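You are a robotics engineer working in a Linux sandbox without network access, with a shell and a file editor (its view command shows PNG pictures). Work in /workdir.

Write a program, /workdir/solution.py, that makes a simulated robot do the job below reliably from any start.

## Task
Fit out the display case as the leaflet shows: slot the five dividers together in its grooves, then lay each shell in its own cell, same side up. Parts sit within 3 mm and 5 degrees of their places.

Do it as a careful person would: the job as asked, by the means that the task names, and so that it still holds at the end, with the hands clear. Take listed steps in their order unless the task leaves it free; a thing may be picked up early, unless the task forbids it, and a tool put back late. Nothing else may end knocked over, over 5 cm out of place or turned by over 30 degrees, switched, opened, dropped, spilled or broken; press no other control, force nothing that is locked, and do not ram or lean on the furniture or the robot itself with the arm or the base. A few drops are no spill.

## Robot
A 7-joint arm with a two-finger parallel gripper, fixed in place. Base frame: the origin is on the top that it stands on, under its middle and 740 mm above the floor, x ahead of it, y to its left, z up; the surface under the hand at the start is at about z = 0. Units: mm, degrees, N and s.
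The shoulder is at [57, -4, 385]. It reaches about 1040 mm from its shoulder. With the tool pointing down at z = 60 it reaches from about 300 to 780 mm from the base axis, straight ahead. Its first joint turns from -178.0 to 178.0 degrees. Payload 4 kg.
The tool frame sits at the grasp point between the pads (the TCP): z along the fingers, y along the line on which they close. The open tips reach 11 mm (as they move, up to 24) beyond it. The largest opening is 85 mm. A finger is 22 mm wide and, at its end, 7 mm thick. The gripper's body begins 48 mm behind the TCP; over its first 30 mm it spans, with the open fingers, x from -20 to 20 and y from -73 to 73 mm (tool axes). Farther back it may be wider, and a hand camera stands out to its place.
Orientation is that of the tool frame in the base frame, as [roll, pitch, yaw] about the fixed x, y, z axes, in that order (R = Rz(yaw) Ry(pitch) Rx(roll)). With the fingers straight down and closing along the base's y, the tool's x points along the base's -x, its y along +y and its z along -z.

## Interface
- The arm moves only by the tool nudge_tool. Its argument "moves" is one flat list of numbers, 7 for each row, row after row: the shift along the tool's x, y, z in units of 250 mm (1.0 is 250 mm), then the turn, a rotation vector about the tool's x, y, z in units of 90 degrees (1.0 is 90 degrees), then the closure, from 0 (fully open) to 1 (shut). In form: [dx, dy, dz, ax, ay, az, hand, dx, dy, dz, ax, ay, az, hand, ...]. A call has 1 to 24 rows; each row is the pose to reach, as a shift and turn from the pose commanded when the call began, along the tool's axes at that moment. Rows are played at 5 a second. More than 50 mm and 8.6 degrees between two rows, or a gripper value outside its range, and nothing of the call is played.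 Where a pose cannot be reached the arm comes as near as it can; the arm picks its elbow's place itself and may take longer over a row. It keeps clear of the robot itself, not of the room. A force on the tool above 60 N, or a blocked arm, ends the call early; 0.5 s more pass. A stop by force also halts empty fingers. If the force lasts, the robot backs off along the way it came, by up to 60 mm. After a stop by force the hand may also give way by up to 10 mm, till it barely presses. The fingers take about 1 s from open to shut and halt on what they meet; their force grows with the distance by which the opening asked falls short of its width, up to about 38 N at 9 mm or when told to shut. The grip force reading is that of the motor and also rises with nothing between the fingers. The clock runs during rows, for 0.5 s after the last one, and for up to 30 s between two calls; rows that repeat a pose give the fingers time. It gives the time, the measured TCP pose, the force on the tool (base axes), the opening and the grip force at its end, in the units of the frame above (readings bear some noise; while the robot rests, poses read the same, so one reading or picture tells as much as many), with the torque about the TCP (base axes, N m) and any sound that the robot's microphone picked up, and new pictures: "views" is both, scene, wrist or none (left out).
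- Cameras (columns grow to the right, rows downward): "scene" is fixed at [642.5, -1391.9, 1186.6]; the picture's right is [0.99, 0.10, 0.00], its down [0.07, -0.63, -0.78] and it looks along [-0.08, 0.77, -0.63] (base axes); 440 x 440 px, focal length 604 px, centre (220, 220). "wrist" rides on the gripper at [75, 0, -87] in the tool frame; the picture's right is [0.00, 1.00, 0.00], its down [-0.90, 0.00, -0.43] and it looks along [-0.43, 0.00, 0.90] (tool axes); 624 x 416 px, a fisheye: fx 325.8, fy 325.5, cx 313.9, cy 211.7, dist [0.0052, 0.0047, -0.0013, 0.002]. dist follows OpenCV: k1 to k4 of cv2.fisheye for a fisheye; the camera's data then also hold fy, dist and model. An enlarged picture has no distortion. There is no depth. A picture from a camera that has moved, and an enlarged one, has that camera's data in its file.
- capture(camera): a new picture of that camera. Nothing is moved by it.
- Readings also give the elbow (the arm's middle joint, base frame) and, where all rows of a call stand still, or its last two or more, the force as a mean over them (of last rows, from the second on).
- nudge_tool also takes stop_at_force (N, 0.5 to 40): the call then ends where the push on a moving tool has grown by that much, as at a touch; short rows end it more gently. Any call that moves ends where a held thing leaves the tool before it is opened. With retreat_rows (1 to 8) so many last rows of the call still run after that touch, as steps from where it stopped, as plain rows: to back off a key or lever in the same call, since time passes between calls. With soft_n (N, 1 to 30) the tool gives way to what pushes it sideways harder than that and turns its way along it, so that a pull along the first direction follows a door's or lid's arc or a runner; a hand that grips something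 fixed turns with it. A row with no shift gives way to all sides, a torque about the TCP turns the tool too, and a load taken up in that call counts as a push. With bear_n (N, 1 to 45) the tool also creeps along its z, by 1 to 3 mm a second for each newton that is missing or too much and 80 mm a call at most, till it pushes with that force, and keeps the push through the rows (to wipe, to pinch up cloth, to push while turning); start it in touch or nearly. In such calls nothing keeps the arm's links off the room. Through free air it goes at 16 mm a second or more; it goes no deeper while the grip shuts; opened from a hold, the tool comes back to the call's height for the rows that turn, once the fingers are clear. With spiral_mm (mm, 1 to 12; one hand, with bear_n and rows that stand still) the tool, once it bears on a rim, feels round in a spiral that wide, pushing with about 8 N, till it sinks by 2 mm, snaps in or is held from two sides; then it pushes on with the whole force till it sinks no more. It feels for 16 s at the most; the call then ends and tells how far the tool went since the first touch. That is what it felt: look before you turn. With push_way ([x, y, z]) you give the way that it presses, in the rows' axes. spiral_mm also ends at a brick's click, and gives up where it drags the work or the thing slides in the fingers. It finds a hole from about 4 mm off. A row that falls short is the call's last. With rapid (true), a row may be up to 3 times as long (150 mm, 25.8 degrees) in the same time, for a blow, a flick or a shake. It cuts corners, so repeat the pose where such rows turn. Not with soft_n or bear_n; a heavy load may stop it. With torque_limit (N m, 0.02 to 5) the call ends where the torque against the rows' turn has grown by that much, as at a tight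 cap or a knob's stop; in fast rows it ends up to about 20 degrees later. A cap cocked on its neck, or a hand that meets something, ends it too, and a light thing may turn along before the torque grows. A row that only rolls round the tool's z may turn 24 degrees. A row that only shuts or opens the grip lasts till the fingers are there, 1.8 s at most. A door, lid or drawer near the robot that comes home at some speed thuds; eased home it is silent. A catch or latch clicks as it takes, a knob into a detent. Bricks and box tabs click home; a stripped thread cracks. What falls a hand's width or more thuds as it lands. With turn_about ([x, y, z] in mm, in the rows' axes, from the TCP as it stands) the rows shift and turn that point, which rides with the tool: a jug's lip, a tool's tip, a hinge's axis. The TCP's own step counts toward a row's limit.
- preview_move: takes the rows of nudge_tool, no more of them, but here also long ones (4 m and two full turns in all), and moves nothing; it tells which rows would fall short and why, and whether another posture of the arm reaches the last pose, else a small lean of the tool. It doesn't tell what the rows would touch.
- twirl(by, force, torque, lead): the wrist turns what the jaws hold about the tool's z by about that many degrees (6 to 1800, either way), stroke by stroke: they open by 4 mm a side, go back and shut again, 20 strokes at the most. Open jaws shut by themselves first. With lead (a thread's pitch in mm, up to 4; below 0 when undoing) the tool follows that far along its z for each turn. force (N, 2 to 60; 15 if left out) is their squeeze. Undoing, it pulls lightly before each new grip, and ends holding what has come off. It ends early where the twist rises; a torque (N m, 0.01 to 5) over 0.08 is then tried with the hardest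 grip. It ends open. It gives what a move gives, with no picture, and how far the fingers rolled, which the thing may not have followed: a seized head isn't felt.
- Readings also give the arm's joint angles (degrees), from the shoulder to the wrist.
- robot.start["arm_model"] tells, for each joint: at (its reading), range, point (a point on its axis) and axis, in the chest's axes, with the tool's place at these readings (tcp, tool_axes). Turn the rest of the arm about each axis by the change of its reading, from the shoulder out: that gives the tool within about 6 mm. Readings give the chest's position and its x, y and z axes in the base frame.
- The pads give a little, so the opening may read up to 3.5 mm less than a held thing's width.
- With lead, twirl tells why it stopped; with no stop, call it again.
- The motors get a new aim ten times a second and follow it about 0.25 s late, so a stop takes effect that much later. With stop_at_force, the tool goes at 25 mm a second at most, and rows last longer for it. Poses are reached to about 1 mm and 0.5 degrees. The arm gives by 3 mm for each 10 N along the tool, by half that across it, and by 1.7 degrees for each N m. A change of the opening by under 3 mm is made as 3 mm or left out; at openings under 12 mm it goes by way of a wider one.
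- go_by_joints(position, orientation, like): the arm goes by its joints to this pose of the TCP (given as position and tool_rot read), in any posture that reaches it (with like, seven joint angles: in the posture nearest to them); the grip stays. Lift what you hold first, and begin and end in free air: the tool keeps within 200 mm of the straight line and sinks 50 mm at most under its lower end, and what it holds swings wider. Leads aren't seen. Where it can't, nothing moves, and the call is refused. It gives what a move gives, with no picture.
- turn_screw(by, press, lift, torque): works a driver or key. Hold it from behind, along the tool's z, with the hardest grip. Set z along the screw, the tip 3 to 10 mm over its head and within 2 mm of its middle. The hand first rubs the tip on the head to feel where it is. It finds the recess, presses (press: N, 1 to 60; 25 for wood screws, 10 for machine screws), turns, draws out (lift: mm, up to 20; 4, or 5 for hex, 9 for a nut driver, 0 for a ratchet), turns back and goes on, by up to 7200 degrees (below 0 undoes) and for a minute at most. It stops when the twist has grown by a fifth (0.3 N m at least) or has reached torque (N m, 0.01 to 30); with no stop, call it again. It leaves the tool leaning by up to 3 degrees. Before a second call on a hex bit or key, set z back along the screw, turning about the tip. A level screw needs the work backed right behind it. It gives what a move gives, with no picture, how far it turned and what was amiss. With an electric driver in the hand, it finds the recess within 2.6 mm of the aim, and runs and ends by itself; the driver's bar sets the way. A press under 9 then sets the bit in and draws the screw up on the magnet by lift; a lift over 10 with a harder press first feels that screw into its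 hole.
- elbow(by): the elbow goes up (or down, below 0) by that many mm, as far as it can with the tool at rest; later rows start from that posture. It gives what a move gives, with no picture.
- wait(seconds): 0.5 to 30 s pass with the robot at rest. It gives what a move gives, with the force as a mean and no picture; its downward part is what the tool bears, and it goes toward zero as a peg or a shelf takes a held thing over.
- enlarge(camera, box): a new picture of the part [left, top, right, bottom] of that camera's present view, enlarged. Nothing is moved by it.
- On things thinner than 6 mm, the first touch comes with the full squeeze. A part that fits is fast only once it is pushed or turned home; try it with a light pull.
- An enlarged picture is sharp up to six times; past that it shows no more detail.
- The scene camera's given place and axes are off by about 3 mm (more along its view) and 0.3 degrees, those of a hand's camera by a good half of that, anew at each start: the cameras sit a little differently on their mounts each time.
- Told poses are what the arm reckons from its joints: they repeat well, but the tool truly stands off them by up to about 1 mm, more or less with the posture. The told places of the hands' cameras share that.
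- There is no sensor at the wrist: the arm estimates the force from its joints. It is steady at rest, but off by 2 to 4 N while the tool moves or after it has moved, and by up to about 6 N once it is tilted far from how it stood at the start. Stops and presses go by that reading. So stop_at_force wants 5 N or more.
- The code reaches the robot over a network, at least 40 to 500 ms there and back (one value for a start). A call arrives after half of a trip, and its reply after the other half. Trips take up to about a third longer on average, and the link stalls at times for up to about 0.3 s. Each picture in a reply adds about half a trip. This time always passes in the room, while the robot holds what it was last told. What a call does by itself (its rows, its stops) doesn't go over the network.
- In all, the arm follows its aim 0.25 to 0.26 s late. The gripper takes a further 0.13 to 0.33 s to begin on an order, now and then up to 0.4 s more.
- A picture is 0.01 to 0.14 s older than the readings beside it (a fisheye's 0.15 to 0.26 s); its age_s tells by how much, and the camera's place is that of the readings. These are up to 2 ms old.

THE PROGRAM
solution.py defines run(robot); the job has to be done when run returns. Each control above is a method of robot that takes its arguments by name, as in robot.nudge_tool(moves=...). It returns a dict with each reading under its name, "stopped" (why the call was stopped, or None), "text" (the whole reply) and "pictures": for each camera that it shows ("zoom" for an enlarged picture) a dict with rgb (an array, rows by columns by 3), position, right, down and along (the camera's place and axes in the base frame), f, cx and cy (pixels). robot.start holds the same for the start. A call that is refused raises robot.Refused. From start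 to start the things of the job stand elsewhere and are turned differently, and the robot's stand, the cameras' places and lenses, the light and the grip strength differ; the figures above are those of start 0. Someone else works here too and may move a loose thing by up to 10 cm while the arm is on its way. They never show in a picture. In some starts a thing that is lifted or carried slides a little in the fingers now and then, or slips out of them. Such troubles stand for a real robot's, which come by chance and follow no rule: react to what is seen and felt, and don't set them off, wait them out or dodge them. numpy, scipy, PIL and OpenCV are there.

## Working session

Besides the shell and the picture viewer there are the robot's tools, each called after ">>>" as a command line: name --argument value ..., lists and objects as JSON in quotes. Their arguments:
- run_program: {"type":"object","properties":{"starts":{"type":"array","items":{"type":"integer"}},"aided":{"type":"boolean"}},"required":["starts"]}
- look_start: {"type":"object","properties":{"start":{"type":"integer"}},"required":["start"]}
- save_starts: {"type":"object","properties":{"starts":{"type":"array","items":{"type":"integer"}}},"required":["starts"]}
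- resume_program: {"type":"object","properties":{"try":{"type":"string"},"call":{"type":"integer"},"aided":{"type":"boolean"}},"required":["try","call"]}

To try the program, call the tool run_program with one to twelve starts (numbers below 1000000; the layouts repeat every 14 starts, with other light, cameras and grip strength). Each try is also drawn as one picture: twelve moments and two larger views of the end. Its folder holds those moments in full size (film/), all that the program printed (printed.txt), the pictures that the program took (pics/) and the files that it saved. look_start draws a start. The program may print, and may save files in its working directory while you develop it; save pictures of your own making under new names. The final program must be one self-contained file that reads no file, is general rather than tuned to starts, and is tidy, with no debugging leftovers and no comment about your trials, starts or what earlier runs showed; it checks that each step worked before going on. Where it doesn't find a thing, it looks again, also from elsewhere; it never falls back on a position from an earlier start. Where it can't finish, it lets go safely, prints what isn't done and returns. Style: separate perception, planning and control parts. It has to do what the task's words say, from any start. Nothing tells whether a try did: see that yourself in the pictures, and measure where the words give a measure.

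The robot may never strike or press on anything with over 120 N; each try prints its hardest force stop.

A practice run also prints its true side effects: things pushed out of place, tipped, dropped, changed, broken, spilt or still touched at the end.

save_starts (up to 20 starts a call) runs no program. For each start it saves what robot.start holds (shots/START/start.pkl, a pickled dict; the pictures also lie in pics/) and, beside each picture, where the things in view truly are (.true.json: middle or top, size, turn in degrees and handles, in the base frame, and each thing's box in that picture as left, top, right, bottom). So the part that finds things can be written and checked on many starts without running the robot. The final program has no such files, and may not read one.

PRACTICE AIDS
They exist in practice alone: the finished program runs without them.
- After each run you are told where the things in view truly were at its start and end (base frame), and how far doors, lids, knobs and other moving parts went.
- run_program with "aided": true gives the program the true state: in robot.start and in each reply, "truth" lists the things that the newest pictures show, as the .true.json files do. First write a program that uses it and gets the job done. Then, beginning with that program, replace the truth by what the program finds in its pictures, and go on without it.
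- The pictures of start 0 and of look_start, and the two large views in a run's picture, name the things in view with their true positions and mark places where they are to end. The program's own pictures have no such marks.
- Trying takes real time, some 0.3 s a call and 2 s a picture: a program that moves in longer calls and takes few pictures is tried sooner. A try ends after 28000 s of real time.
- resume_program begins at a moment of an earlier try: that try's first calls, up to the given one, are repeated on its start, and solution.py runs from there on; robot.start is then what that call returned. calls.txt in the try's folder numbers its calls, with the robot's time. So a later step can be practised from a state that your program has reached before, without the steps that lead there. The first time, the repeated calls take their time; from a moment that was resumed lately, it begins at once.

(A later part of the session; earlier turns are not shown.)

```bash
cd /workdir; cat src/40_plan.py src/50_arm.py
```

```text
# ---------------------------------------------------------------------------------------------
# Planning: the hand
# ---------------------------------------------------------------------------------------------

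FIRST_JOINT_AXIS = np.array([60.0, 0.0, 0.0])
SHOULDER = np.array([60.0, 0.0, 385.0])
WRIST = np.array([0.0, 0.0, -309.5])  # in tool axes
EASY_STRETCH = (275.0, 712.0)  # from the shoulder to the wrist
EASY_RADIUS = 500.0

# Balls that enclose the hand and the wrist, in tool axes: x, y, z and radius.
HAND_BALLS = np.array([[*CAMERA_OFFSET, 40.0], [0.0, 50.0, -60.0, 30.0], [0.0, -50.0, -60.0, 30.0],
                       [0.0, 0.0, -150.0, 55.0], [0.0, 0.0, -300.0, 70.0]])


def camera_over(point, height, heading, lean=CAMERA_PITCH):
    hand = Pose.hand([0.0, 0.0, 0.0], heading, lean)
    return hand.shifted(np.array([point[0], point[1], height]) - hand.world(CAMERA_OFFSET))


def fingertips_at(point, heading, lean, opening):
    """The hand with the lowest corners of its fingertips at the height of `point`, about that point."""
    middle = point + PAD_WIDTH / 2 * abs(np.sin(np.radians(lean))) * UP
    return Pose.hand(middle, heading, lean) * Pose([0.0, 0.0, -tip_depth(opening)])


def viewpoints(point, height, case):
    """Hand poses with the camera straight above `point` and the hand away from the leaflet, easy ones first."""
    poses = [camera_over(point, height, case.yaw + heading, 10.0) for heading in (-90, -50, -130, -10, -170)]
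    return sorted(poses, key=lambda pose: abs(np.hypot(*(pose.at - FIRST_JOINT_AXIS)[:2]) - EASY_RADIUS))


def last_joint(hand):
    """Roughly the angle of the wrist's last joint."""
    return wrap(180.0 - bearing(hand.at - FIRST_JOINT_AXIS) + hand.heading)


def is_comfortable(hand):
    """True while the elbow is neither stretched nor folded, so that the hand follows its aim."""
    return EASY_STRETCH[0] < np.linalg.norm(hand.world(WRIST) - SHOULDER) < EASY_STRETCH[1]


def clear_of_leaflet(hand, leaflet):
    return np.all(leaflet.local(hand.world(HAND_BALLS[:, :3]))[:, 1] + HAND_BALLS[:, 3] < 0.0)


def finger_clearance(hand, opening, obstacles):
    """Least gap between the open fingers and the obstacle points that they reach below."""
    x, y, z = hand.local(obstacles).T
    gaps = [np.maximum(np.abs(x) - half_width, np.abs(np.abs(y) - (opening + thickness) / 2) - thickness / 2)
            [tip_depth(opening) - z > start] for start, half_width, thickness in FINGER_PARTS]
    return np.min(np.concatenate(gaps), initial=20.0)


def room_to_open(hand, width, obstacles):
    """An opening that shares the room about a thing between both sides of the fingers; None if there is too little."""
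    for gap in (8.0, 5.0, 3.5, 2.5, 1.75, 1.0):
        if finger_clearance(hand, width + 2 * gap, obstacles) > 0.5 * (gap - 1.0):
            return width + 2 * gap
    return None


# ---------------------------------------------------------------------------------------------
# Planning: dividers
# ---------------------------------------------------------------------------------------------

# Heights of a divider's lower edge above the floor.
ABOVE_CROSSINGS, ABOVE_CLIPS, ABOVE_ALL = 13.0, 28.0, 80.0

CROSSINGS = tuple(np.array([u * CELL_PITCH, v * CELL_PITCH / 2, DIVIDER_TOP])
                  for u, v in ((-1, 1), (-1, -1), (0, -1), (0, 1), (1, 1), (1, -1)))

# On the table before the case a divider stands for a new grip.
REGRIP_PLACE = Pose([0.0, -185.0, DIVIDER_HEIGHT])

# Grips as (place along the divider, lean). With a fitting grip the camera sees the divider's end.
FITTING_GRIPS = {LONG: ((-35.0, 15.0), (-35.0, 20.0), (-25.0, 25.0)), SHORT: ((-5.0, 12.0), (-5.0, 20.0))}
FETCHING_GRIPS = ((0.0, 20.0), (0.0, 30.0), (30.0, 25.0), (52.0, 20.0), (60.0, 25.0), (70.0, 30.0), (78.0, 30.0),
                  (78.0, 35.0))

# A flat divider is laid on the front panel with one end jutting out, and taken there by its faces.
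OVERHANG, SIDE_GRIP_ELEVATION = 42.0, 28.0


def divider_grip(frame, place, lean):
    """Away from the middle the fingers stay above the rack's clips."""
    depth = 16.0 if abs(place) < 40.0 else 13.0
    return fingertips_at(frame.world([place, 0.0, -depth]), frame.yaw, lean, DIVIDER_THICKNESS)


def sidestep(frame, length):
    """The shortest level shift that takes a divider well out from under the robot's mounting plate."""
    points = frame.world(segment((-length / 2, 0.0, 0.0), (length / 2, 0.0, 0.0)))
    shifts = (size * direction(angle) for size in np.arange(0.0, 400.0, 5.0) for angle in (0.0, 45.0, 90.0))
    return next(shift for shift in shifts if np.all(np.any(np.abs(points + shift)[:, :2] > PLATE_CORNER + 35.0, axis=1)))


def way_down(hand, frame, length):
    """Hand poses from high above a divider down to `hand`; backward, they lift it out."""
    aside = hand.shifted(sidestep(frame, length))
    return [aside.raised(ABOVE_ALL), aside.raised(ABOVE_CLIPS + 6.0), hand.raised(ABOVE_CLIPS), hand]


def squared_in_jaws(hold):
    """A divider's frame in the hand once the jaws have pressed flat on its faces or on its edges."""
    middle = hold * MIDDLE
    along = middle.axes[:, 0] * [1, 0, 1]
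    along /= np.linalg.norm(along)
    across = np.array([[0.0, 1.0, 0.0], np.cross(along, [0.0, 1.0, 0.0])])
    face = max([*across, *-across], key=lambda axis: axis @ middle.axes[:, 1])
    return Pose(middle.at * [1, 0, 1], np.column_stack([along, face, np.cross(along, face)])) * MIDDLE.inverse()


def stray_grips(frame, length, leaflet, obstacles):
    """Grips from above on a divider in any posture, as (hand, opening), the best first."""
    centre_line = Pose((frame * MIDDLE).at, turn("ZY", [frame.yaw, -np.degrees(np.arcsin(frame.axes[2, 0]))]))
    width, height = np.abs(centre_line.axes.T @ frame.axes)[1:, 1:] @ (DIVIDER_THICKNESS, DIVIDER_HEIGHT)
    depth = 3.0 if is_upright(frame) else height / 2 + 3.0
    places = sorted(np.arange(14.0 - length / 2, length / 2 - 13.0, 6.0), key=abs)
    for least_gap, lean, place in product((5.0, 1.75), (0.0, 15.0, 30.0), places):
        grip = fingertips_at(np.array([place, 0.0, -depth]), 0.0, lean, width)
        for hand in sorted((centre_line * grip, centre_line * END_FOR_END * grip), key=lambda h: abs(last_joint(h))):
            if is_comfortable(hand) and clear_of_leaflet(hand, leaflet):
                opening = room_to_open(hand, width, obstacles)
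                if opening and opening >= width + 2 * least_gap:
                    yield hand, opening


def on_panel(case, length, end):
    """A flat divider's frame on the front panel, with its top to the front and x toward the jutting `end` (1 or -1)."""
    half, face, top = FRONT_PANEL
    middle = [end * (half + OVERHANG - length / 2), (face - CASE_OUTSIDE[1]) / 2, top + DIVIDER_THICKNESS / 2]
    return case * Pose(middle, turn("x", 90.0) @ turn("z", 90.0 - 90.0 * end)) * MIDDLE.inverse()


def side_grip(frame, length, heading):
    """The hand that comes from the front, slanting, to take the jutting end of a divider on the panel.

    Also gives the divider's frame once the jaws have rolled it to that slant.
    """
    slanted = rolled(frame, -SIDE_GRIP_ELEVATION * np.sign(frame.axes[2, 1])).raised(4.0)
    return slanted * fingertips_at(np.array([length / 2 - 16.0, 0.0, -19.0]), heading, 0.0, DIVIDER_THICKNESS), slanted


def level_hands(place, hold):
    """Hand poses that point down and put a held divider at `place`, one way round or the other."""
    hands = [side * hold.inverse() for side in (place, place * END_FOR_END)]
    return [hand for hand in hands if hand.axes[2, 2] < -0.65]


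def misalignment(frame, seat, length):
    """A divider's error along its seat, across it, and by its turn at the ends."""
    error = seat.inverse() * frame
    return np.abs([error.at[0], error.at[1], np.radians(wrap(error.yaw, 180.0)) * length / 2])


def is_in_grooves(frame, seat, length):
    """True if both ends of the divider are in its grooves, though a short one may still ride on the crossings."""
    along, across, ends = misalignment(frame, seat, length)
    highest = seat.local(frame.world([[-length / 2, 0.0, 0.0], [length / 2, 0.0, 0.0]]))[:, 2].max()
    return is_upright(frame) and along < 8.0 and across + ends < 3.0 and highest < ABOVE_CROSSINGS + 1.0


# ---------------------------------------------------------------------------------------------
# Planning: shells
# ---------------------------------------------------------------------------------------------

FINGERTIP_HEIGHT = FLOOR + 2.5
SHELL_LEANS = (0.0, 10.0, 18.0, 26.0)


@dataclass(frozen=True)
class ShellGrip:
    """The hand's pose in the shell's frame, and the shell's width between the jaws."""
    hand: Pose
    width: float


def shell_grip(shell, angle, heading, lean):
    """A grip that closes along `angle` in the shell's frame; `heading` is square to that."""
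    points = shell.outline[0]
    closing, along = direction(angle), direction(angle + 90.0)
    extent = points @ closing
    middle = closing * (extent.max() + extent.min()) / 2 + along * np.mean(points @ along)
    width = np.ptp(extent)
    return ShellGrip(fingertips_at(middle + (FINGERTIP_HEIGHT - shell.level) * UP, heading, lean, width), width)


def shell_grips(shell, frame, goal, leaflet, obstacles):
    """Grips whose fingers fit both where the shell lies and where it is to go, the steadiest first."""
    for twist in sorted(np.arange(-84.0, 91.0, 6.0), key=abs):
        angle = shell.grip + twist
        for lean in SHELL_LEANS:
            grips = [shell_grip(shell, angle, angle + side, signed) for side in (-90.0, 90.0) for signed in {lean, -lean}]
            for grip in sorted(grips, key=lambda g: max(abs(last_joint(end * g.hand)) for end in (frame, goal))):
                if all(is_comfortable(hand) and clear_of_leaflet(hand, leaflet) and room_to_open(hand, grip.width, obstacles)
                       for hand in (frame * grip.hand, goal * grip.hand)):
                    yield grip


# ---------------------------------------------------------------------------------------------
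# Control: the arm
# ---------------------------------------------------------------------------------------------

ROWS_PER_CALL = 24
ROW_TURN = 8.0


class Failure(Exception):
    """A step did not work out."""


def between(start, goal, swing, stride):
    """Poses from `start` to `goal`, a row apart; the hand turns about the vertical by `swing`."""
    rest = Rotation.from_matrix(turn("z", -swing) @ goal.axes @ start.axes.T).as_rotvec(degrees=True)
    shift = goal.at - start.at
    count = max(1, int(np.ceil(max(np.linalg.norm(shift) / stride, np.hypot(swing, np.linalg.norm(rest)) / ROW_TURN))))
    return [Pose(start.at + t * shift,
                 turn("z", t * swing) @ Rotation.from_rotvec(t * rest, degrees=True).as_matrix() @ start.axes)
            for t in np.arange(1, count + 1) / count]


class Arm:
    """Moves the hand through poses and takes pictures. `aim` is the commanded pose, `pose` the measured."""

    def __init__(self, robot):
        self.robot = robot
        self.mount = np.zeros(6)
        self._read(robot.start)
        self.aim = self.pose
        self.closure = float(np.clip(1.0 - self.opening / FULL_OPENING, 0.0, 1.0))

    def _read(self, reply):
        self.pose = Pose(reply["position"], turn("xyz", reply["tool_rot"]))
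        self.opening = reply["gripper_width"]
        self.force = np.array(reply["wrist_force"], float)
        self.joints = np.array(reply["joint angles"], float)

    def _rows(self, poses):
        rows = []
        for pose in poses:
            step = self.aim.inverse() * pose
            rows += [*step.at / 250.0, *Rotation.from_matrix(step.axes).as_rotvec(degrees=True) / 90.0, self.closure]
        return [float(number) for number in rows]

    def follow(self, poses, **options):
        """Plays the poses as rows; False if a touch or the arm's reach ended them early."""
        for first in range(0, len(poses), ROWS_PER_CALL):
            part = poses[first:first + ROWS_PER_CALL]
            reply = self.robot.nudge_tool(moves=self._rows(part), views="none", **options)
            self._read(reply)
            if reply["stopped"] or "out of reach" in reply["text"]:
                print('  STOP', (reply['stopped'] or 'REACH')[:110], self.pose.at, part[-1].at.round(1), self.joints)  #D
                self.aim = self.pose
                return False
            self.aim = part[-1]
        return True

    def line(self, goal, stride=45.0, **options):
        return self.follow(between(self.aim, goal, wrap(goal.heading - self.aim.heading), stride), **options)

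    def route(self, goals, stride=45.0):
        """Poses through the goals. Wide turns are made upright, the way that keeps the last joint in range."""
        poses, last = [], self.aim
        wrist = self.joints[6] + self.joints[4] * np.cos(np.radians(self.joints[5]))
        for goal in goals:
            wrist -= wrap(bearing(goal.at - FIRST_JOINT_AXIS) - bearing(last.at - FIRST_JOINT_AXIS))
            swing = wrap(goal.heading - last.heading)
            if abs(wrist + swing) > 180.0 and abs(swing) > 20.0:
                swing -= 360.0 * np.sign(wrist + swing)
            if abs(swing) > 100.0:
                first, second = (Pose.hand(last.at + t * (goal.at - last.at), last.heading + t * swing) for t in (0.2, 0.8))
                poses += between(last, first, 0.2 * swing, stride) + between(first, second, 0.6 * swing, stride)
                poses += between(second, goal, 0.2 * swing, stride)
            else:
                poses += between(last, goal, swing, stride)
            last, wrist = goal, wrist + swing
        return poses

    def can_reach(self, goals):
        poses = self.route(goals)
        every = int(np.ceil(len(poses) / ROWS_PER_CALL))
        try:
            reply = self.robot.preview_move(moves=self._rows(poses[::-1][::every][::-1]))
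        except self.robot.Refused:
            return False
        return "every row is in reach" in reply["text"]

    def travel(self, goals, stride=45.0):
        """Goes through free air by way of the goals and comes to rest."""
        if not self.follow(self.route(goals, stride) + goals[-1:]):
            raise Failure("the arm stopped on its way")
        if np.linalg.norm(self.pose.at - self.aim.at) > 2.0:
            print('  resync', (self.pose.at - self.aim.at).round(1))  #D
            self.aim = self.pose

    def travel_to_first(self, goals):
        """Goes to the first of the goals that is in reach."""
        for goal in goals:
            if self.can_reach([goal]):
                return self.travel([goal])
        raise Failure("no place to look from is in reach")

    def rise_to(self, height):
        if self.aim.at[2] < height - 1.0:
            self.line(self.aim.raised(height - self.aim.at[2]), 25.0)

    def feel_to(self, goal, force=8.0, stride=8.0):
        """Goes straight to the goal, slowly; False if it met something first."""
        start, way = self.aim.at, goal.at - self.aim.at
        if self.line(goal, stride, stop_at_force=force):
            return True
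        on_line = start + way * ((self.pose.at - start) @ way) / max(way @ way, 1e-6)
        if np.linalg.norm(on_line - self.pose.at) < 3.0:
            self.aim = Pose(on_line, goal.axes)
        return False

    def lower_to(self, goal, near, force=8.0, stride=8.0):
        """Feels its way down; True if it ends within `near` of the goal.

        The force estimate wavers, so a stop higher up counts only when the next push gets no further.
        """
        last_stop = np.inf
        while not (self.feel_to(goal, force, stride) or self.pose.at[2] < goal.at[2] + near):
            if self.pose.at[2] > last_stop - 1.5:
                return False
            last_stop = self.pose.at[2]
        return True

    def touch_down(self, goal, near, gap=1.2):
        """Feels its way down, and stays `gap` above what it touches; True if it ends within `near` of the goal."""
        arrived = self.lower_to(goal, near, stride=4.0)
        if self.pose.at[2] > goal.at[2] + 0.7:
            self.line(self.aim.raised(self.pose.at[2] + gap - self.aim.at[2]))
        return arrived

    def unfold_to(self, goal):
        """Goes to a goal high in free air by the joints, into a posture with the elbow up."""
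        like = [bearing(goal.at - FIRST_JOINT_AXIS), 25.0, 0.0, 95.0, 0.0, 60.0, float(last_joint(goal))]
        orientation = Rotation.from_matrix(goal.axes).as_euler("xyz", degrees=True)
        try:
            self._read(self.robot.go_by_joints(position=goal.at.tolist(), orientation=orientation.tolist(), like=like))
        except self.robot.Refused as refusal:
            raise Failure("the arm can't get back above the case") from refusal
        self.aim = goal if np.linalg.norm(self.pose.at - goal.at) < 2.0 else self.pose

    def raise_elbow(self):
        try:
            self._read(self.robot.elbow(by=150.0))
        except self.robot.Refused:
            pass

    def open_to(self, opening):
        self.closure = float(np.clip(1.0 - opening / FULL_OPENING, 0.0, 1.0))
        self.follow([self.aim] * 3)

    def look(self):
        reply = self.robot.capture(camera="wrist")
        return View(reply["pictures"]["wrist"], self.pose, self.opening).remounted(self.mount)

    def look_closer(self, view, point, radius):
        """An enlarged picture of what lies within `radius` of `point` in the present view."""
        middle, half = view.pixels(point), radius / view.footprint(point)
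        size = np.array(view.rgb.shape[1::-1])
        box = np.concatenate([np.clip(middle - half, 0, size - 20), np.clip(middle + half, 20, size)])
        reply = self.robot.enlarge(camera="wrist", box=[int(side) for side in box])
        return View(reply["pictures"]["zoom"], self.pose, self.opening).remounted(self.mount)

    def look_from_room(self):
        return View(self.robot.capture(camera="scene")["pictures"]["scene"])
```

```bash
cd /workdir; cat src/60_bench.py src/70_dividers.py
```

```text
# ---------------------------------------------------------------------------------------------
# Control: keeping track of the case, the rack and the tray
# ---------------------------------------------------------------------------------------------

CLEAR_HEIGHT = 100.0
HUB_HEIGHT = 150.0
TURNING_HEIGHT = 220.0  # for turning with a divider in the hand
PARKING_HEIGHT = 320.0
OVERVIEW_HEIGHT = 470.0


class Bench:
    """Knows where the big things stand, and looks for them again when a picture disagrees."""

    def __init__(self, arm):
        self.arm = arm
        self.case = self.rack = self.tray = self.leaflet = self.felt = None
        self.racked, self.seated = set(DIVIDERS), set()

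    def blocks(self):
        return (fixed_blocks(self.case, self.rack, self.tray)
                + [divider.block(self.rack * divider.slot) for divider in self.racked]
                + [divider.block(self.case * divider.seat) for divider in self.seated])

    def obstacles(self):
        return np.vstack([block.top for block in self.blocks()])

    def survey(self):
        self.arm.rise_to(360.0)
        self.arm.open_to(FULL_OPENING)
        for _ in range(4):
            try:
                self._find_case_anywhere()
                self.overview(may_reverse=True)
                return self._calibrate()
            except Failure as failure:
                print(f"survey: {failure}")
                self.arm.rise_to(360.0)
        raise Failure("the case can't be made out")

    def _find_case_anywhere(self):
        """Looks with the scene camera, then with the hand camera all round the arm's front."""
        score, case = find_fixture(self.arm.look_from_room(), CASE, [300.0, 0.0], 650.0)
        for azimuth in (0.0, 45.0, 90.0, -45.0, -90.0):
            if score > 0.5:
                break
            middle = FIRST_JOINT_AXIS + 450.0 * direction(azimuth)
            self.arm.travel([camera_over(middle, OVERVIEW_HEIGHT + 50.0, azimuth + 180.0, 10.0)])
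            score, case = find_fixture(self.arm.look(), CASE, middle, 350.0)
        if score <= 0.5:
            raise Failure("the case is nowhere to be seen")
        self.case = case

    def overview(self, may_reverse=False):
        """Finds everything anew from high above the case."""
        arm = self.arm
        arm.rise_to(CLEAR_HEIGHT)
        set_back = -40.0 if arm.opening > 70.0 else -100.0
        hand = camera_over(self.case.world([0.0, set_back, 0.0]), OVERVIEW_HEIGHT, self.case.yaw - 90.0)
        if not arm.can_reach([hand]):
            self.park()
        arm.travel([hand])
        view = arm.look()
        score, case = find_fixture(view, CASE, self.case.at, 160.0)
        case, support = fit_edges(view, case if may_reverse else self._facing_as_case(case), case_edges, 4.0)
        if support < 0.5:
            print('overview failed', score, support)  #D
            raise Failure("the case is not where it was")
        self.case = case
        _, colours, valid = view.plan(case, (300.0, 300.0), 6.0)
        self.felt = felt_tones(tones(colours), valid)
        self.rack, self.tray = (self._facing_as_case(find_fixture(view, fixture, case.world([u, 0.0, 0.0]), 200.0)[1])
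                                for fixture, u in ((RACK, -330.0), (TRAY, 330.0)))
        self.refit_rack(view)
        self.leaflet = find_leaflet(view, case, self.felt)
        print('overview', round(score, 2), round(support, 2), *[(*p.at[:2].round().tolist(), round(p.yaw, 1)) for p in (self.case, self.rack, self.tray, case.inverse() * self.leaflet)])  #D

    def _facing_as_case(self, frame):
        return Pose.flat(*frame.at[:2], self.case.yaw + wrap(frame.yaw - self.case.yaw, 180.0))

    def _calibrate(self):
        """Finds the hand camera's mount from four views of the case."""
        views = []
        for heading, lean, height in ((90.0, 0.0, 170.0), (180.0, 0.0, 150.0), (-90.0, 0.0, 170.0), (-45.0, 25.0, 130.0)):
            self.arm.travel([Pose.hand(self.case.at + height * UP, self.case.yaw + heading, lean)])
            views.append(self.arm.look())
        mount, case, support = fit_mount(views, self.case)
        if support < 0.75:
            raise Failure("the views of the case disagree")
        self.arm.mount, self.case = mount, case

    def refit_case(self, view, doubt, held=False):
        """Brings the case's frame up to date; False if the case is not about where it was."""
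        case, support = fit_edges(view, self.case, case_edges, doubt, held)
        print('   case', (self.case.inverse() * case).at[:2].round(2), round(wrap(case.yaw - self.case.yaw), 2), round(support, 2))  #D
        if support > 0.5:
            self.case = case
        return support > 0.5

    def refit_rack(self, view):
        """The same for the rack, whose rim is often partly hidden."""
        rack, support = fit_edges(view, self.rack, rack_edges, 4.0)
        print('   rack', (self.rack.inverse() * rack).at[:2].round(2), round(wrap(rack.yaw - self.rack.yaw), 2), round(support, 2))  #D
        if support > 0.5:
            self.rack = rack
        return support > 0.3

    def look_down_at(self, point, height):
        self.arm.rise_to(CLEAR_HEIGHT - 25.0)
        self.arm.travel_to_first(viewpoints(point, height, self.case))
        return self.arm.look()

    def find_stray(self, divider, near):
        """The frame of a divider that lies about `near`, or else about the rack, the case or the table before it."""
        def wood_map(point, height, plane, half_size):
            return WoodMap(self.look_down_at(point, height), plane, half_size, self.felt, self.leaflet, self.blocks())

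        self.overview()
        for centre in (near, self.rack.at, self.case.at, self.case.world(REGRIP_PLACE.at)):
            bar = find_bar(wood_map(centre, 400.0, Pose([*centre[:2], STRAY_LEVEL]), (300.0, 300.0)), divider.length, 150.0)
            print('   bar', centre.round(), bar and (bar.at.round(), round(bar.yaw)))  #D
            if bar is None:
                continue
            middle = bar.shifted(sidestep(bar, 0.0))
            frame = fit_stray([wood_map(middle.world([0.0, side, 0.0]), 300.0, bar, (divider.length / 2 + 50.0, 60.0))
                               for side in (-90.0, 0.0, 90.0)], divider)
            if frame is not None:
                return frame
        raise Failure("it is nowhere to be seen")

    def go_to_hub(self, heading, height=HUB_HEIGHT):
        """Brings the hand upright above the case's front half, with the elbow up."""
        self.arm.rise_to(height - (HUB_HEIGHT - CLEAR_HEIGHT))
        hub = Pose.hand(self.case.world([0.0, -60.0, height]), heading)
        if not self.arm.can_reach([hub]):
            self.park()
        self.arm.travel([hub])
        self.arm.raise_elbow()

    def park(self):
        """Brings the hand high above the case and the arm into its plainest posture."""
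        self.arm.rise_to(PARKING_HEIGHT)
        self.arm.unfold_to(Pose.hand(self.case.world([0.0, -40.0, PARKING_HEIGHT]), self.case.yaw - 90.0))
        print('   parked', self.arm.joints)  #D


# ---------------------------------------------------------------------------------------------
# Control: dividers
# ---------------------------------------------------------------------------------------------

DIVIDER_OPENING = 17.0


class DividerFitter:
    """Brings one divider from the rack into its grooves.

    It is in the hand (`hold` is its frame there), astray (about `lost_at`), on the table (`stood`) or in the rack.
    """

    def __init__(self, bench, divider):
        self.bench, self.arm, self.divider = bench, bench.arm, divider
        self.hold = self.lost_at = self.stood = None

    def fit(self):
        for _ in range(16):
            try:
                if self._holding():
                    self._put_down()
                elif self.lost_at is not None:
                    self._fetch_stray()
                elif self._take():
                    self._insert()
            except Failure as failure:
                print(f"{self.divider.name}: {failure}")
            if self.divider in self.bench.seated:
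                return True
        return False

    def _holding(self):
        if self.hold is not None and self.arm.opening < DIVIDER_THICKNESS / 2:
            self._lose((self.arm.pose * self.hold).at)
        return self.hold is not None

    def _lose(self, point):
        self.hold, self.lost_at = None, point
        self.bench.racked.discard(self.divider)

    def _grip(self, frame):
        self.arm.open_to(0.0)
        self.hold, self.lost_at = squared_in_jaws(self.arm.pose.inverse() * frame), None
        self.bench.racked.discard(self.divider)

    def _let_go(self, gap):
        """Opens the jaws and rises. Until it is seen or known to stand, the divider counts as astray."""
        self._lose((self.arm.pose * self.hold).at)
        self.arm.open_to(self.arm.opening + 2 * gap)
        self.arm.travel([self.arm.aim.raised(ABOVE_ALL)], 20.0)

    def _lift(self, way):
        self.arm.travel(way[2:3], 10.0)
        self.arm.travel(way[1::-1], 25.0)
        if not self._holding():
            raise Failure("the fingers missed it")

    def _seat(self):
        return self.bench.case * self.divider.seat

    def _place(self):
        return self.stood or self.bench.rack * self.divider.slot

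    def _way_down(self, frame, grip):
        return way_down(divider_grip(frame, *grip), frame, self.divider.length)

    def _choose_grip(self):
        grips = FITTING_GRIPS[self.divider.length] + FETCHING_GRIPS
        for grip in sorted(grips, key=lambda each: not is_comfortable(divider_grip(self._place(), *each))):
            if self.arm.can_reach(self._way_down(self._place(), grip)):
                return grip
        raise Failure("it is out of reach")

    def _take(self):
        """Lifts the divider from where it stands; True if the grip will do for fitting it."""
        arm, bench, length = self.arm, self.bench, self.divider.length
        bench.go_to_hub(self._place().yaw)
        arm.open_to(DIVIDER_OPENING)
        grip = self._choose_grip()
        print('DIVIDER', self.divider.name, grip, sidestep(self._place(), length).round())  #D
        arm.travel(self._way_down(self._place(), grip)[:1])
        view = arm.look()
        if not (self.stood or bench.refit_rack(view)):
            bench.go_to_hub(bench.rack.yaw)
            bench.overview()
            raise Failure("the rack is not where it was")
        frame, support = fit_divider(view, self._place(), length, 2.0)
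        way = self._way_down(frame, grip)
        if support > 0.5:
            arm.travel(way[1:3])
            frame, support = fit_divider(arm.look(), frame, length, 1.5)
        print('   seen', (self._place().inverse() * frame).at.round(1), round(support, 2), arm.joints)  #D
        way = self._way_down(frame, grip)
        if support > 0.5 and arm.line(way[2]) and arm.lower_to(way[3], 2.0):
            self._grip(frame)
            self._lift(way)
            return grip in FITTING_GRIPS[length]
        self._lose(frame.at)
        if arm.aim.at[2] < way[1].at[2]:
            arm.travel(way[2::-1], 25.0)
        raise Failure("it doesn't stand where it did")

    def _fetch_stray(self):
        """Looks for the divider and takes it by its faces, unless it has fallen into its own grooves."""
        arm, bench, length = self.arm, self.bench, self.divider.length
        bench.go_to_hub(bench.case.yaw - 90.0)
        arm.open_to(FULL_OPENING)
        frame = bench.find_stray(self.divider, self.lost_at)
        self.lost_at = frame.at
        print('STRAY', (frame * MIDDLE).at.round(1), round(frame.yaw, 1), frame.axes[2].round(2))  #D
        if is_in_grooves(frame, self._seat(), length):
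            return bench.seated.add(self.divider)
        bench.go_to_hub(bench.case.yaw - 90.0)
        for hand, opening in islice(stray_grips(frame, length, bench.leaflet, bench.obstacles()), 40):
            way = way_down(hand, frame, length)
            if arm.can_reach(way):
                break
        else:
            raise Failure("the fingers can't get at it")
        print('   stray grip', frame.local(hand.at).round(), round(opening, 1))  #D
        arm.open_to(opening)
        arm.travel(way[:3])
        if not arm.touch_down(hand, 8.0):
            arm.travel(way[2::-1], 25.0)
            raise Failure("the fingers met something on their way down")
        self._grip(frame)
        print('   stray gripped', arm.opening, arm.force, (arm.pose.at - hand.at).round(1))  #D
        self._lift(way)

    def _put_down(self):
        """Puts the held divider where it can be taken with a better grip."""
        by_faces = abs(self.hold.axes[1, 1]) > 0.5
        if by_faces != (self.arm.opening < 2 * DIVIDER_THICKNESS):
            self._lay_flat()
        elif by_faces:
            self._stand_on_table()
        else:
            self._turn_upright()

    def _carry_to(self, hands):
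        """Brings the hand to the easiest of these poses, and lowers the held divider till it rests."""
        arm = self.arm
        hand = min(hands, key=lambda each: (not is_comfortable(each), abs(wrap(each.heading - arm.aim.heading))))
        arm.rise_to(CLEAR_HEIGHT + 10.0)
        arm.raise_elbow()
        way = [hand.raised(CLEAR_HEIGHT + 10.0 - hand.at[2])]
        if abs(wrap(hand.heading - arm.aim.heading)) > 40.0 or not arm.can_reach(way + [hand]):
            self.bench.go_to_hub(hand.heading, TURNING_HEIGHT)
            way.insert(0, hand.raised(TURNING_HEIGHT - hand.at[2]))
        arm.travel(way)
        if not self.bench.refit_case(arm.look(), 2.0):
            self.bench.overview()
            raise Failure("the case is not where it was")
        arm.travel([hand.raised(15.0)])
        if not arm.touch_down(hand.raised(-6.0), 18.0, 0.0):
            raise Failure("it met something on its way down")
        print('   rested', (arm.pose.at - hand.at).round(1), arm.force)  #D

    def _stand_on_table(self):
        place = self.bench.case * REGRIP_PLACE
        self._carry_to(level_hands(place, self.hold))
        self._let_go(6.0)
        self.stood, self.lost_at = place, None

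    def _lay_flat(self):
        """For a divider that has rolled in the jaws: let go slanting, it comes to lie flat however it is held."""
        places = [rolled(self.bench.case * REGRIP_PLACE, roll) for roll in (35.0, 125.0)]
        self._carry_to([hand for place in places for hand in level_hands(place, self.hold)])
        self._let_go(15.0)

    def _turn_upright(self):
        """Lays the flat divider on the front panel and takes it again from the front, by its faces."""
        arm, bench, length = self.arm, self.bench, self.divider.length
        for end, heading in product((1, -1), (0.0, 180.0)):
            frame = on_panel(bench.case, length, end)
            hand, slanted = side_grip(frame, length, heading)
            way = [Pose.hand(hand.at + 100.0 * UP, hand.heading), hand * Pose([0.0, 0.0, -50.0])]
            if arm.can_reach(way + [hand]):
                break
        else:
            raise Failure("the front panel is out of reach")
        print('   panel', end, heading)  #D
        self._carry_to(level_hands(frame, self.hold))
        self._let_go(5.0)
        arm.open_to(32.0)
        arm.travel(way)
        if not arm.feel_to(hand):
            arm.travel(way[::-1])
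            raise Failure("the fingers met something at the front panel")
        self._grip(slanted)
        print('   side gripped', arm.opening, arm.force, arm.joints)  #D
        arm.travel([hand.raised(30.0)], 10.0)
        arm.travel(way[:1])

    def _measure(self, doubt):
        """Measures the case and the held divider in one picture; False if the case has been moved."""
        view, length = self.arm.look(), self.divider.length
        if not self.bench.refit_case(view, doubt, held=True):
            return False
        frame, support = fit_divider(view, self.arm.pose * self.hold, length, 0.5)
        offset = end_offset(view, frame, length, 20.0)
        print('   held', ((self.arm.pose * self.hold).inverse() * frame).at.round(2), round(support, 2), offset)  #D
        if support < 0.7 or (offset is None and doubt < 1.0):
            raise Failure("it has shifted in the fingers")
        self.hold = self.arm.pose.inverse() * frame * Pose([offset or 0.0, 0.0, 0.0])
        return True

    def _hand_above_seat(self, height):
        return self._seat().raised(height) * self.hold.inverse()

    def _insert(self):
        arm, bench = self.arm, self.bench
        level = Pose.flat(*bench.case.at[:2], self._place().yaw, DIVIDER_TOP + ABOVE_ALL) * self.hold.inverse()
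        arm.travel([level, self._hand_above_seat(ABOVE_ALL)])
        for _ in range(3):
            if self._measure(2.0) and self._line_up():
                break
            bench.overview()
            arm.travel([self._hand_above_seat(ABOVE_ALL)])
        else:
            raise Failure("the case keeps moving")
        hand = arm.aim.raised(-self.divider.hover)
        if not (self._enter_grooves(hand) and self._press_home(hand)):
            arm.line(hand.raised(self.divider.hover + 10.0), 8.0)
            raise Failure("it didn't go into its grooves")
        self._let_go(5.0)
        frame, support = fit_divider(arm.look(), self._seat(), self.divider.length, 1.0)
        print('   seated', round(support, 2), misalignment(frame, self._seat(), self.divider.length).round(2))  #D
        if support < 0.5 or not is_in_grooves(frame, self._seat(), self.divider.length):
            raise Failure("it hasn't stayed in its grooves")
        bench.seated.add(self.divider)

    def _enter_grooves(self, hand):
        """Lowers it to just above the crossings. An end that stays on a wall tips it in the fingers."""
        before = self.hold
        if not self.arm.lower_to(hand.raised(ABOVE_CROSSINGS), 2.0, stride=4.0):
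            return False
        self.arm.follow([self.arm.aim])
        seen = self._measure(0.8)
        print('   entered', (before.inverse() * self.hold).at.round(2), self.arm.force)  #D
        return seen and abs((before.inverse() * self.hold).at[0]) < 1.0

    def _press_home(self, hand):
        """The crossings hold by friction: a short divider needs a firm push, and once caught it must not be lifted."""
        arm = self.arm
        force, allowed = (10.0, 2.0) if self.divider.length == LONG else (20.0, ABOVE_CROSSINGS - 4.0)
        overshoot = 2.0 + 0.3 * force
        arm.lower_to(hand.raised(-overshoot), overshoot + 1.5, force, 4.0)
        height = self._seat().local((arm.pose * self.hold).at)[2]
        print('   DOWN', round(height, 1), misalignment(arm.pose * self.hold, self._seat(), self.divider.length).round(2), arm.force, arm.joints)  #D
        return height < allowed and self._holding()

    def _line_up(self):
        """Brings the divider just above its grooves and in line with them; False if the case has been moved."""
        arm, hover = self.arm, self.divider.hover
        arm.travel([self._hand_above_seat(hover + 15.0)])
        if not arm.lower_to(self._hand_above_seat(hover), 1.0):
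            raise Failure("it met something above the case")
        for _ in range(6):
            self._settle()
            if not self._measure(0.8):
                return False
            along, across, ends = misalignment(arm.pose * self.hold, self._seat(), self.divider.length)
            print('   error', round(along, 2), round(across, 2), round(ends, 2))  #D
            if along < 0.45 and across + ends < 0.4:
                break
        return True

    def _settle(self):
        """The joints come to rest a little off their aim, so step away and back until they rest well."""
        arm, seat = self.arm, self._seat()
        wanted = goal = self._hand_above_seat(self.divider.hover)
        for step in range(10):
            along, across, ends = misalignment(arm.pose * self.hold, seat, self.divider.length)
            if along < 0.35 and across + ends < 0.3:
                return
            if step > 0:
                goal = goal.shifted(0.3 * (wanted.at - arm.pose.at) * [1, 1, 0])
            if step > 0 and ends > 0.2:
                goal = goal.swung(0.3 * wrap(wanted.heading - arm.pose.heading), goal.at)
            size = (1.4 + 0.15 * step) * (-1) ** step
            away = goal.swung(size, goal.at) if ends > 0.2 else goal.shifted(seat.axes @ [size, 0.8 * size, 0.0])
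            if not arm.follow([away, goal, goal]):
                raise Failure("the arm stopped above the case")


def press_crossings(bench):
    """Presses on every crossing with shut fingertips; False if one stays proud."""
    arm, flush = bench.arm, True
    bench.go_to_hub(bench.case.yaw - 90.0)
    if not bench.refit_case(arm.look(), 2.0):
        bench.overview()
    arm.open_to(0.0)
    for crossing in CROSSINGS:
        hand = fingertips_at(bench.case.world(crossing), bench.case.yaw - 90.0, 0.0, 0.0)
        arm.travel([hand.raised(ABOVE_CROSSINGS + 2.0)])
        for force in (15.0, 40.0):
            arm.feel_to(hand.raised(-2.0 - 0.3 * force), force, 3.0)
            print('   pressed', (arm.pose.at - hand.at).round(1), arm.force)  #D
            if arm.pose.at[2] < hand.at[2] + 1.5:
                break
        else:
            flush = False
        arm.travel([hand.raised(ABOVE_CROSSINGS + 2.0)])
    return flush
```

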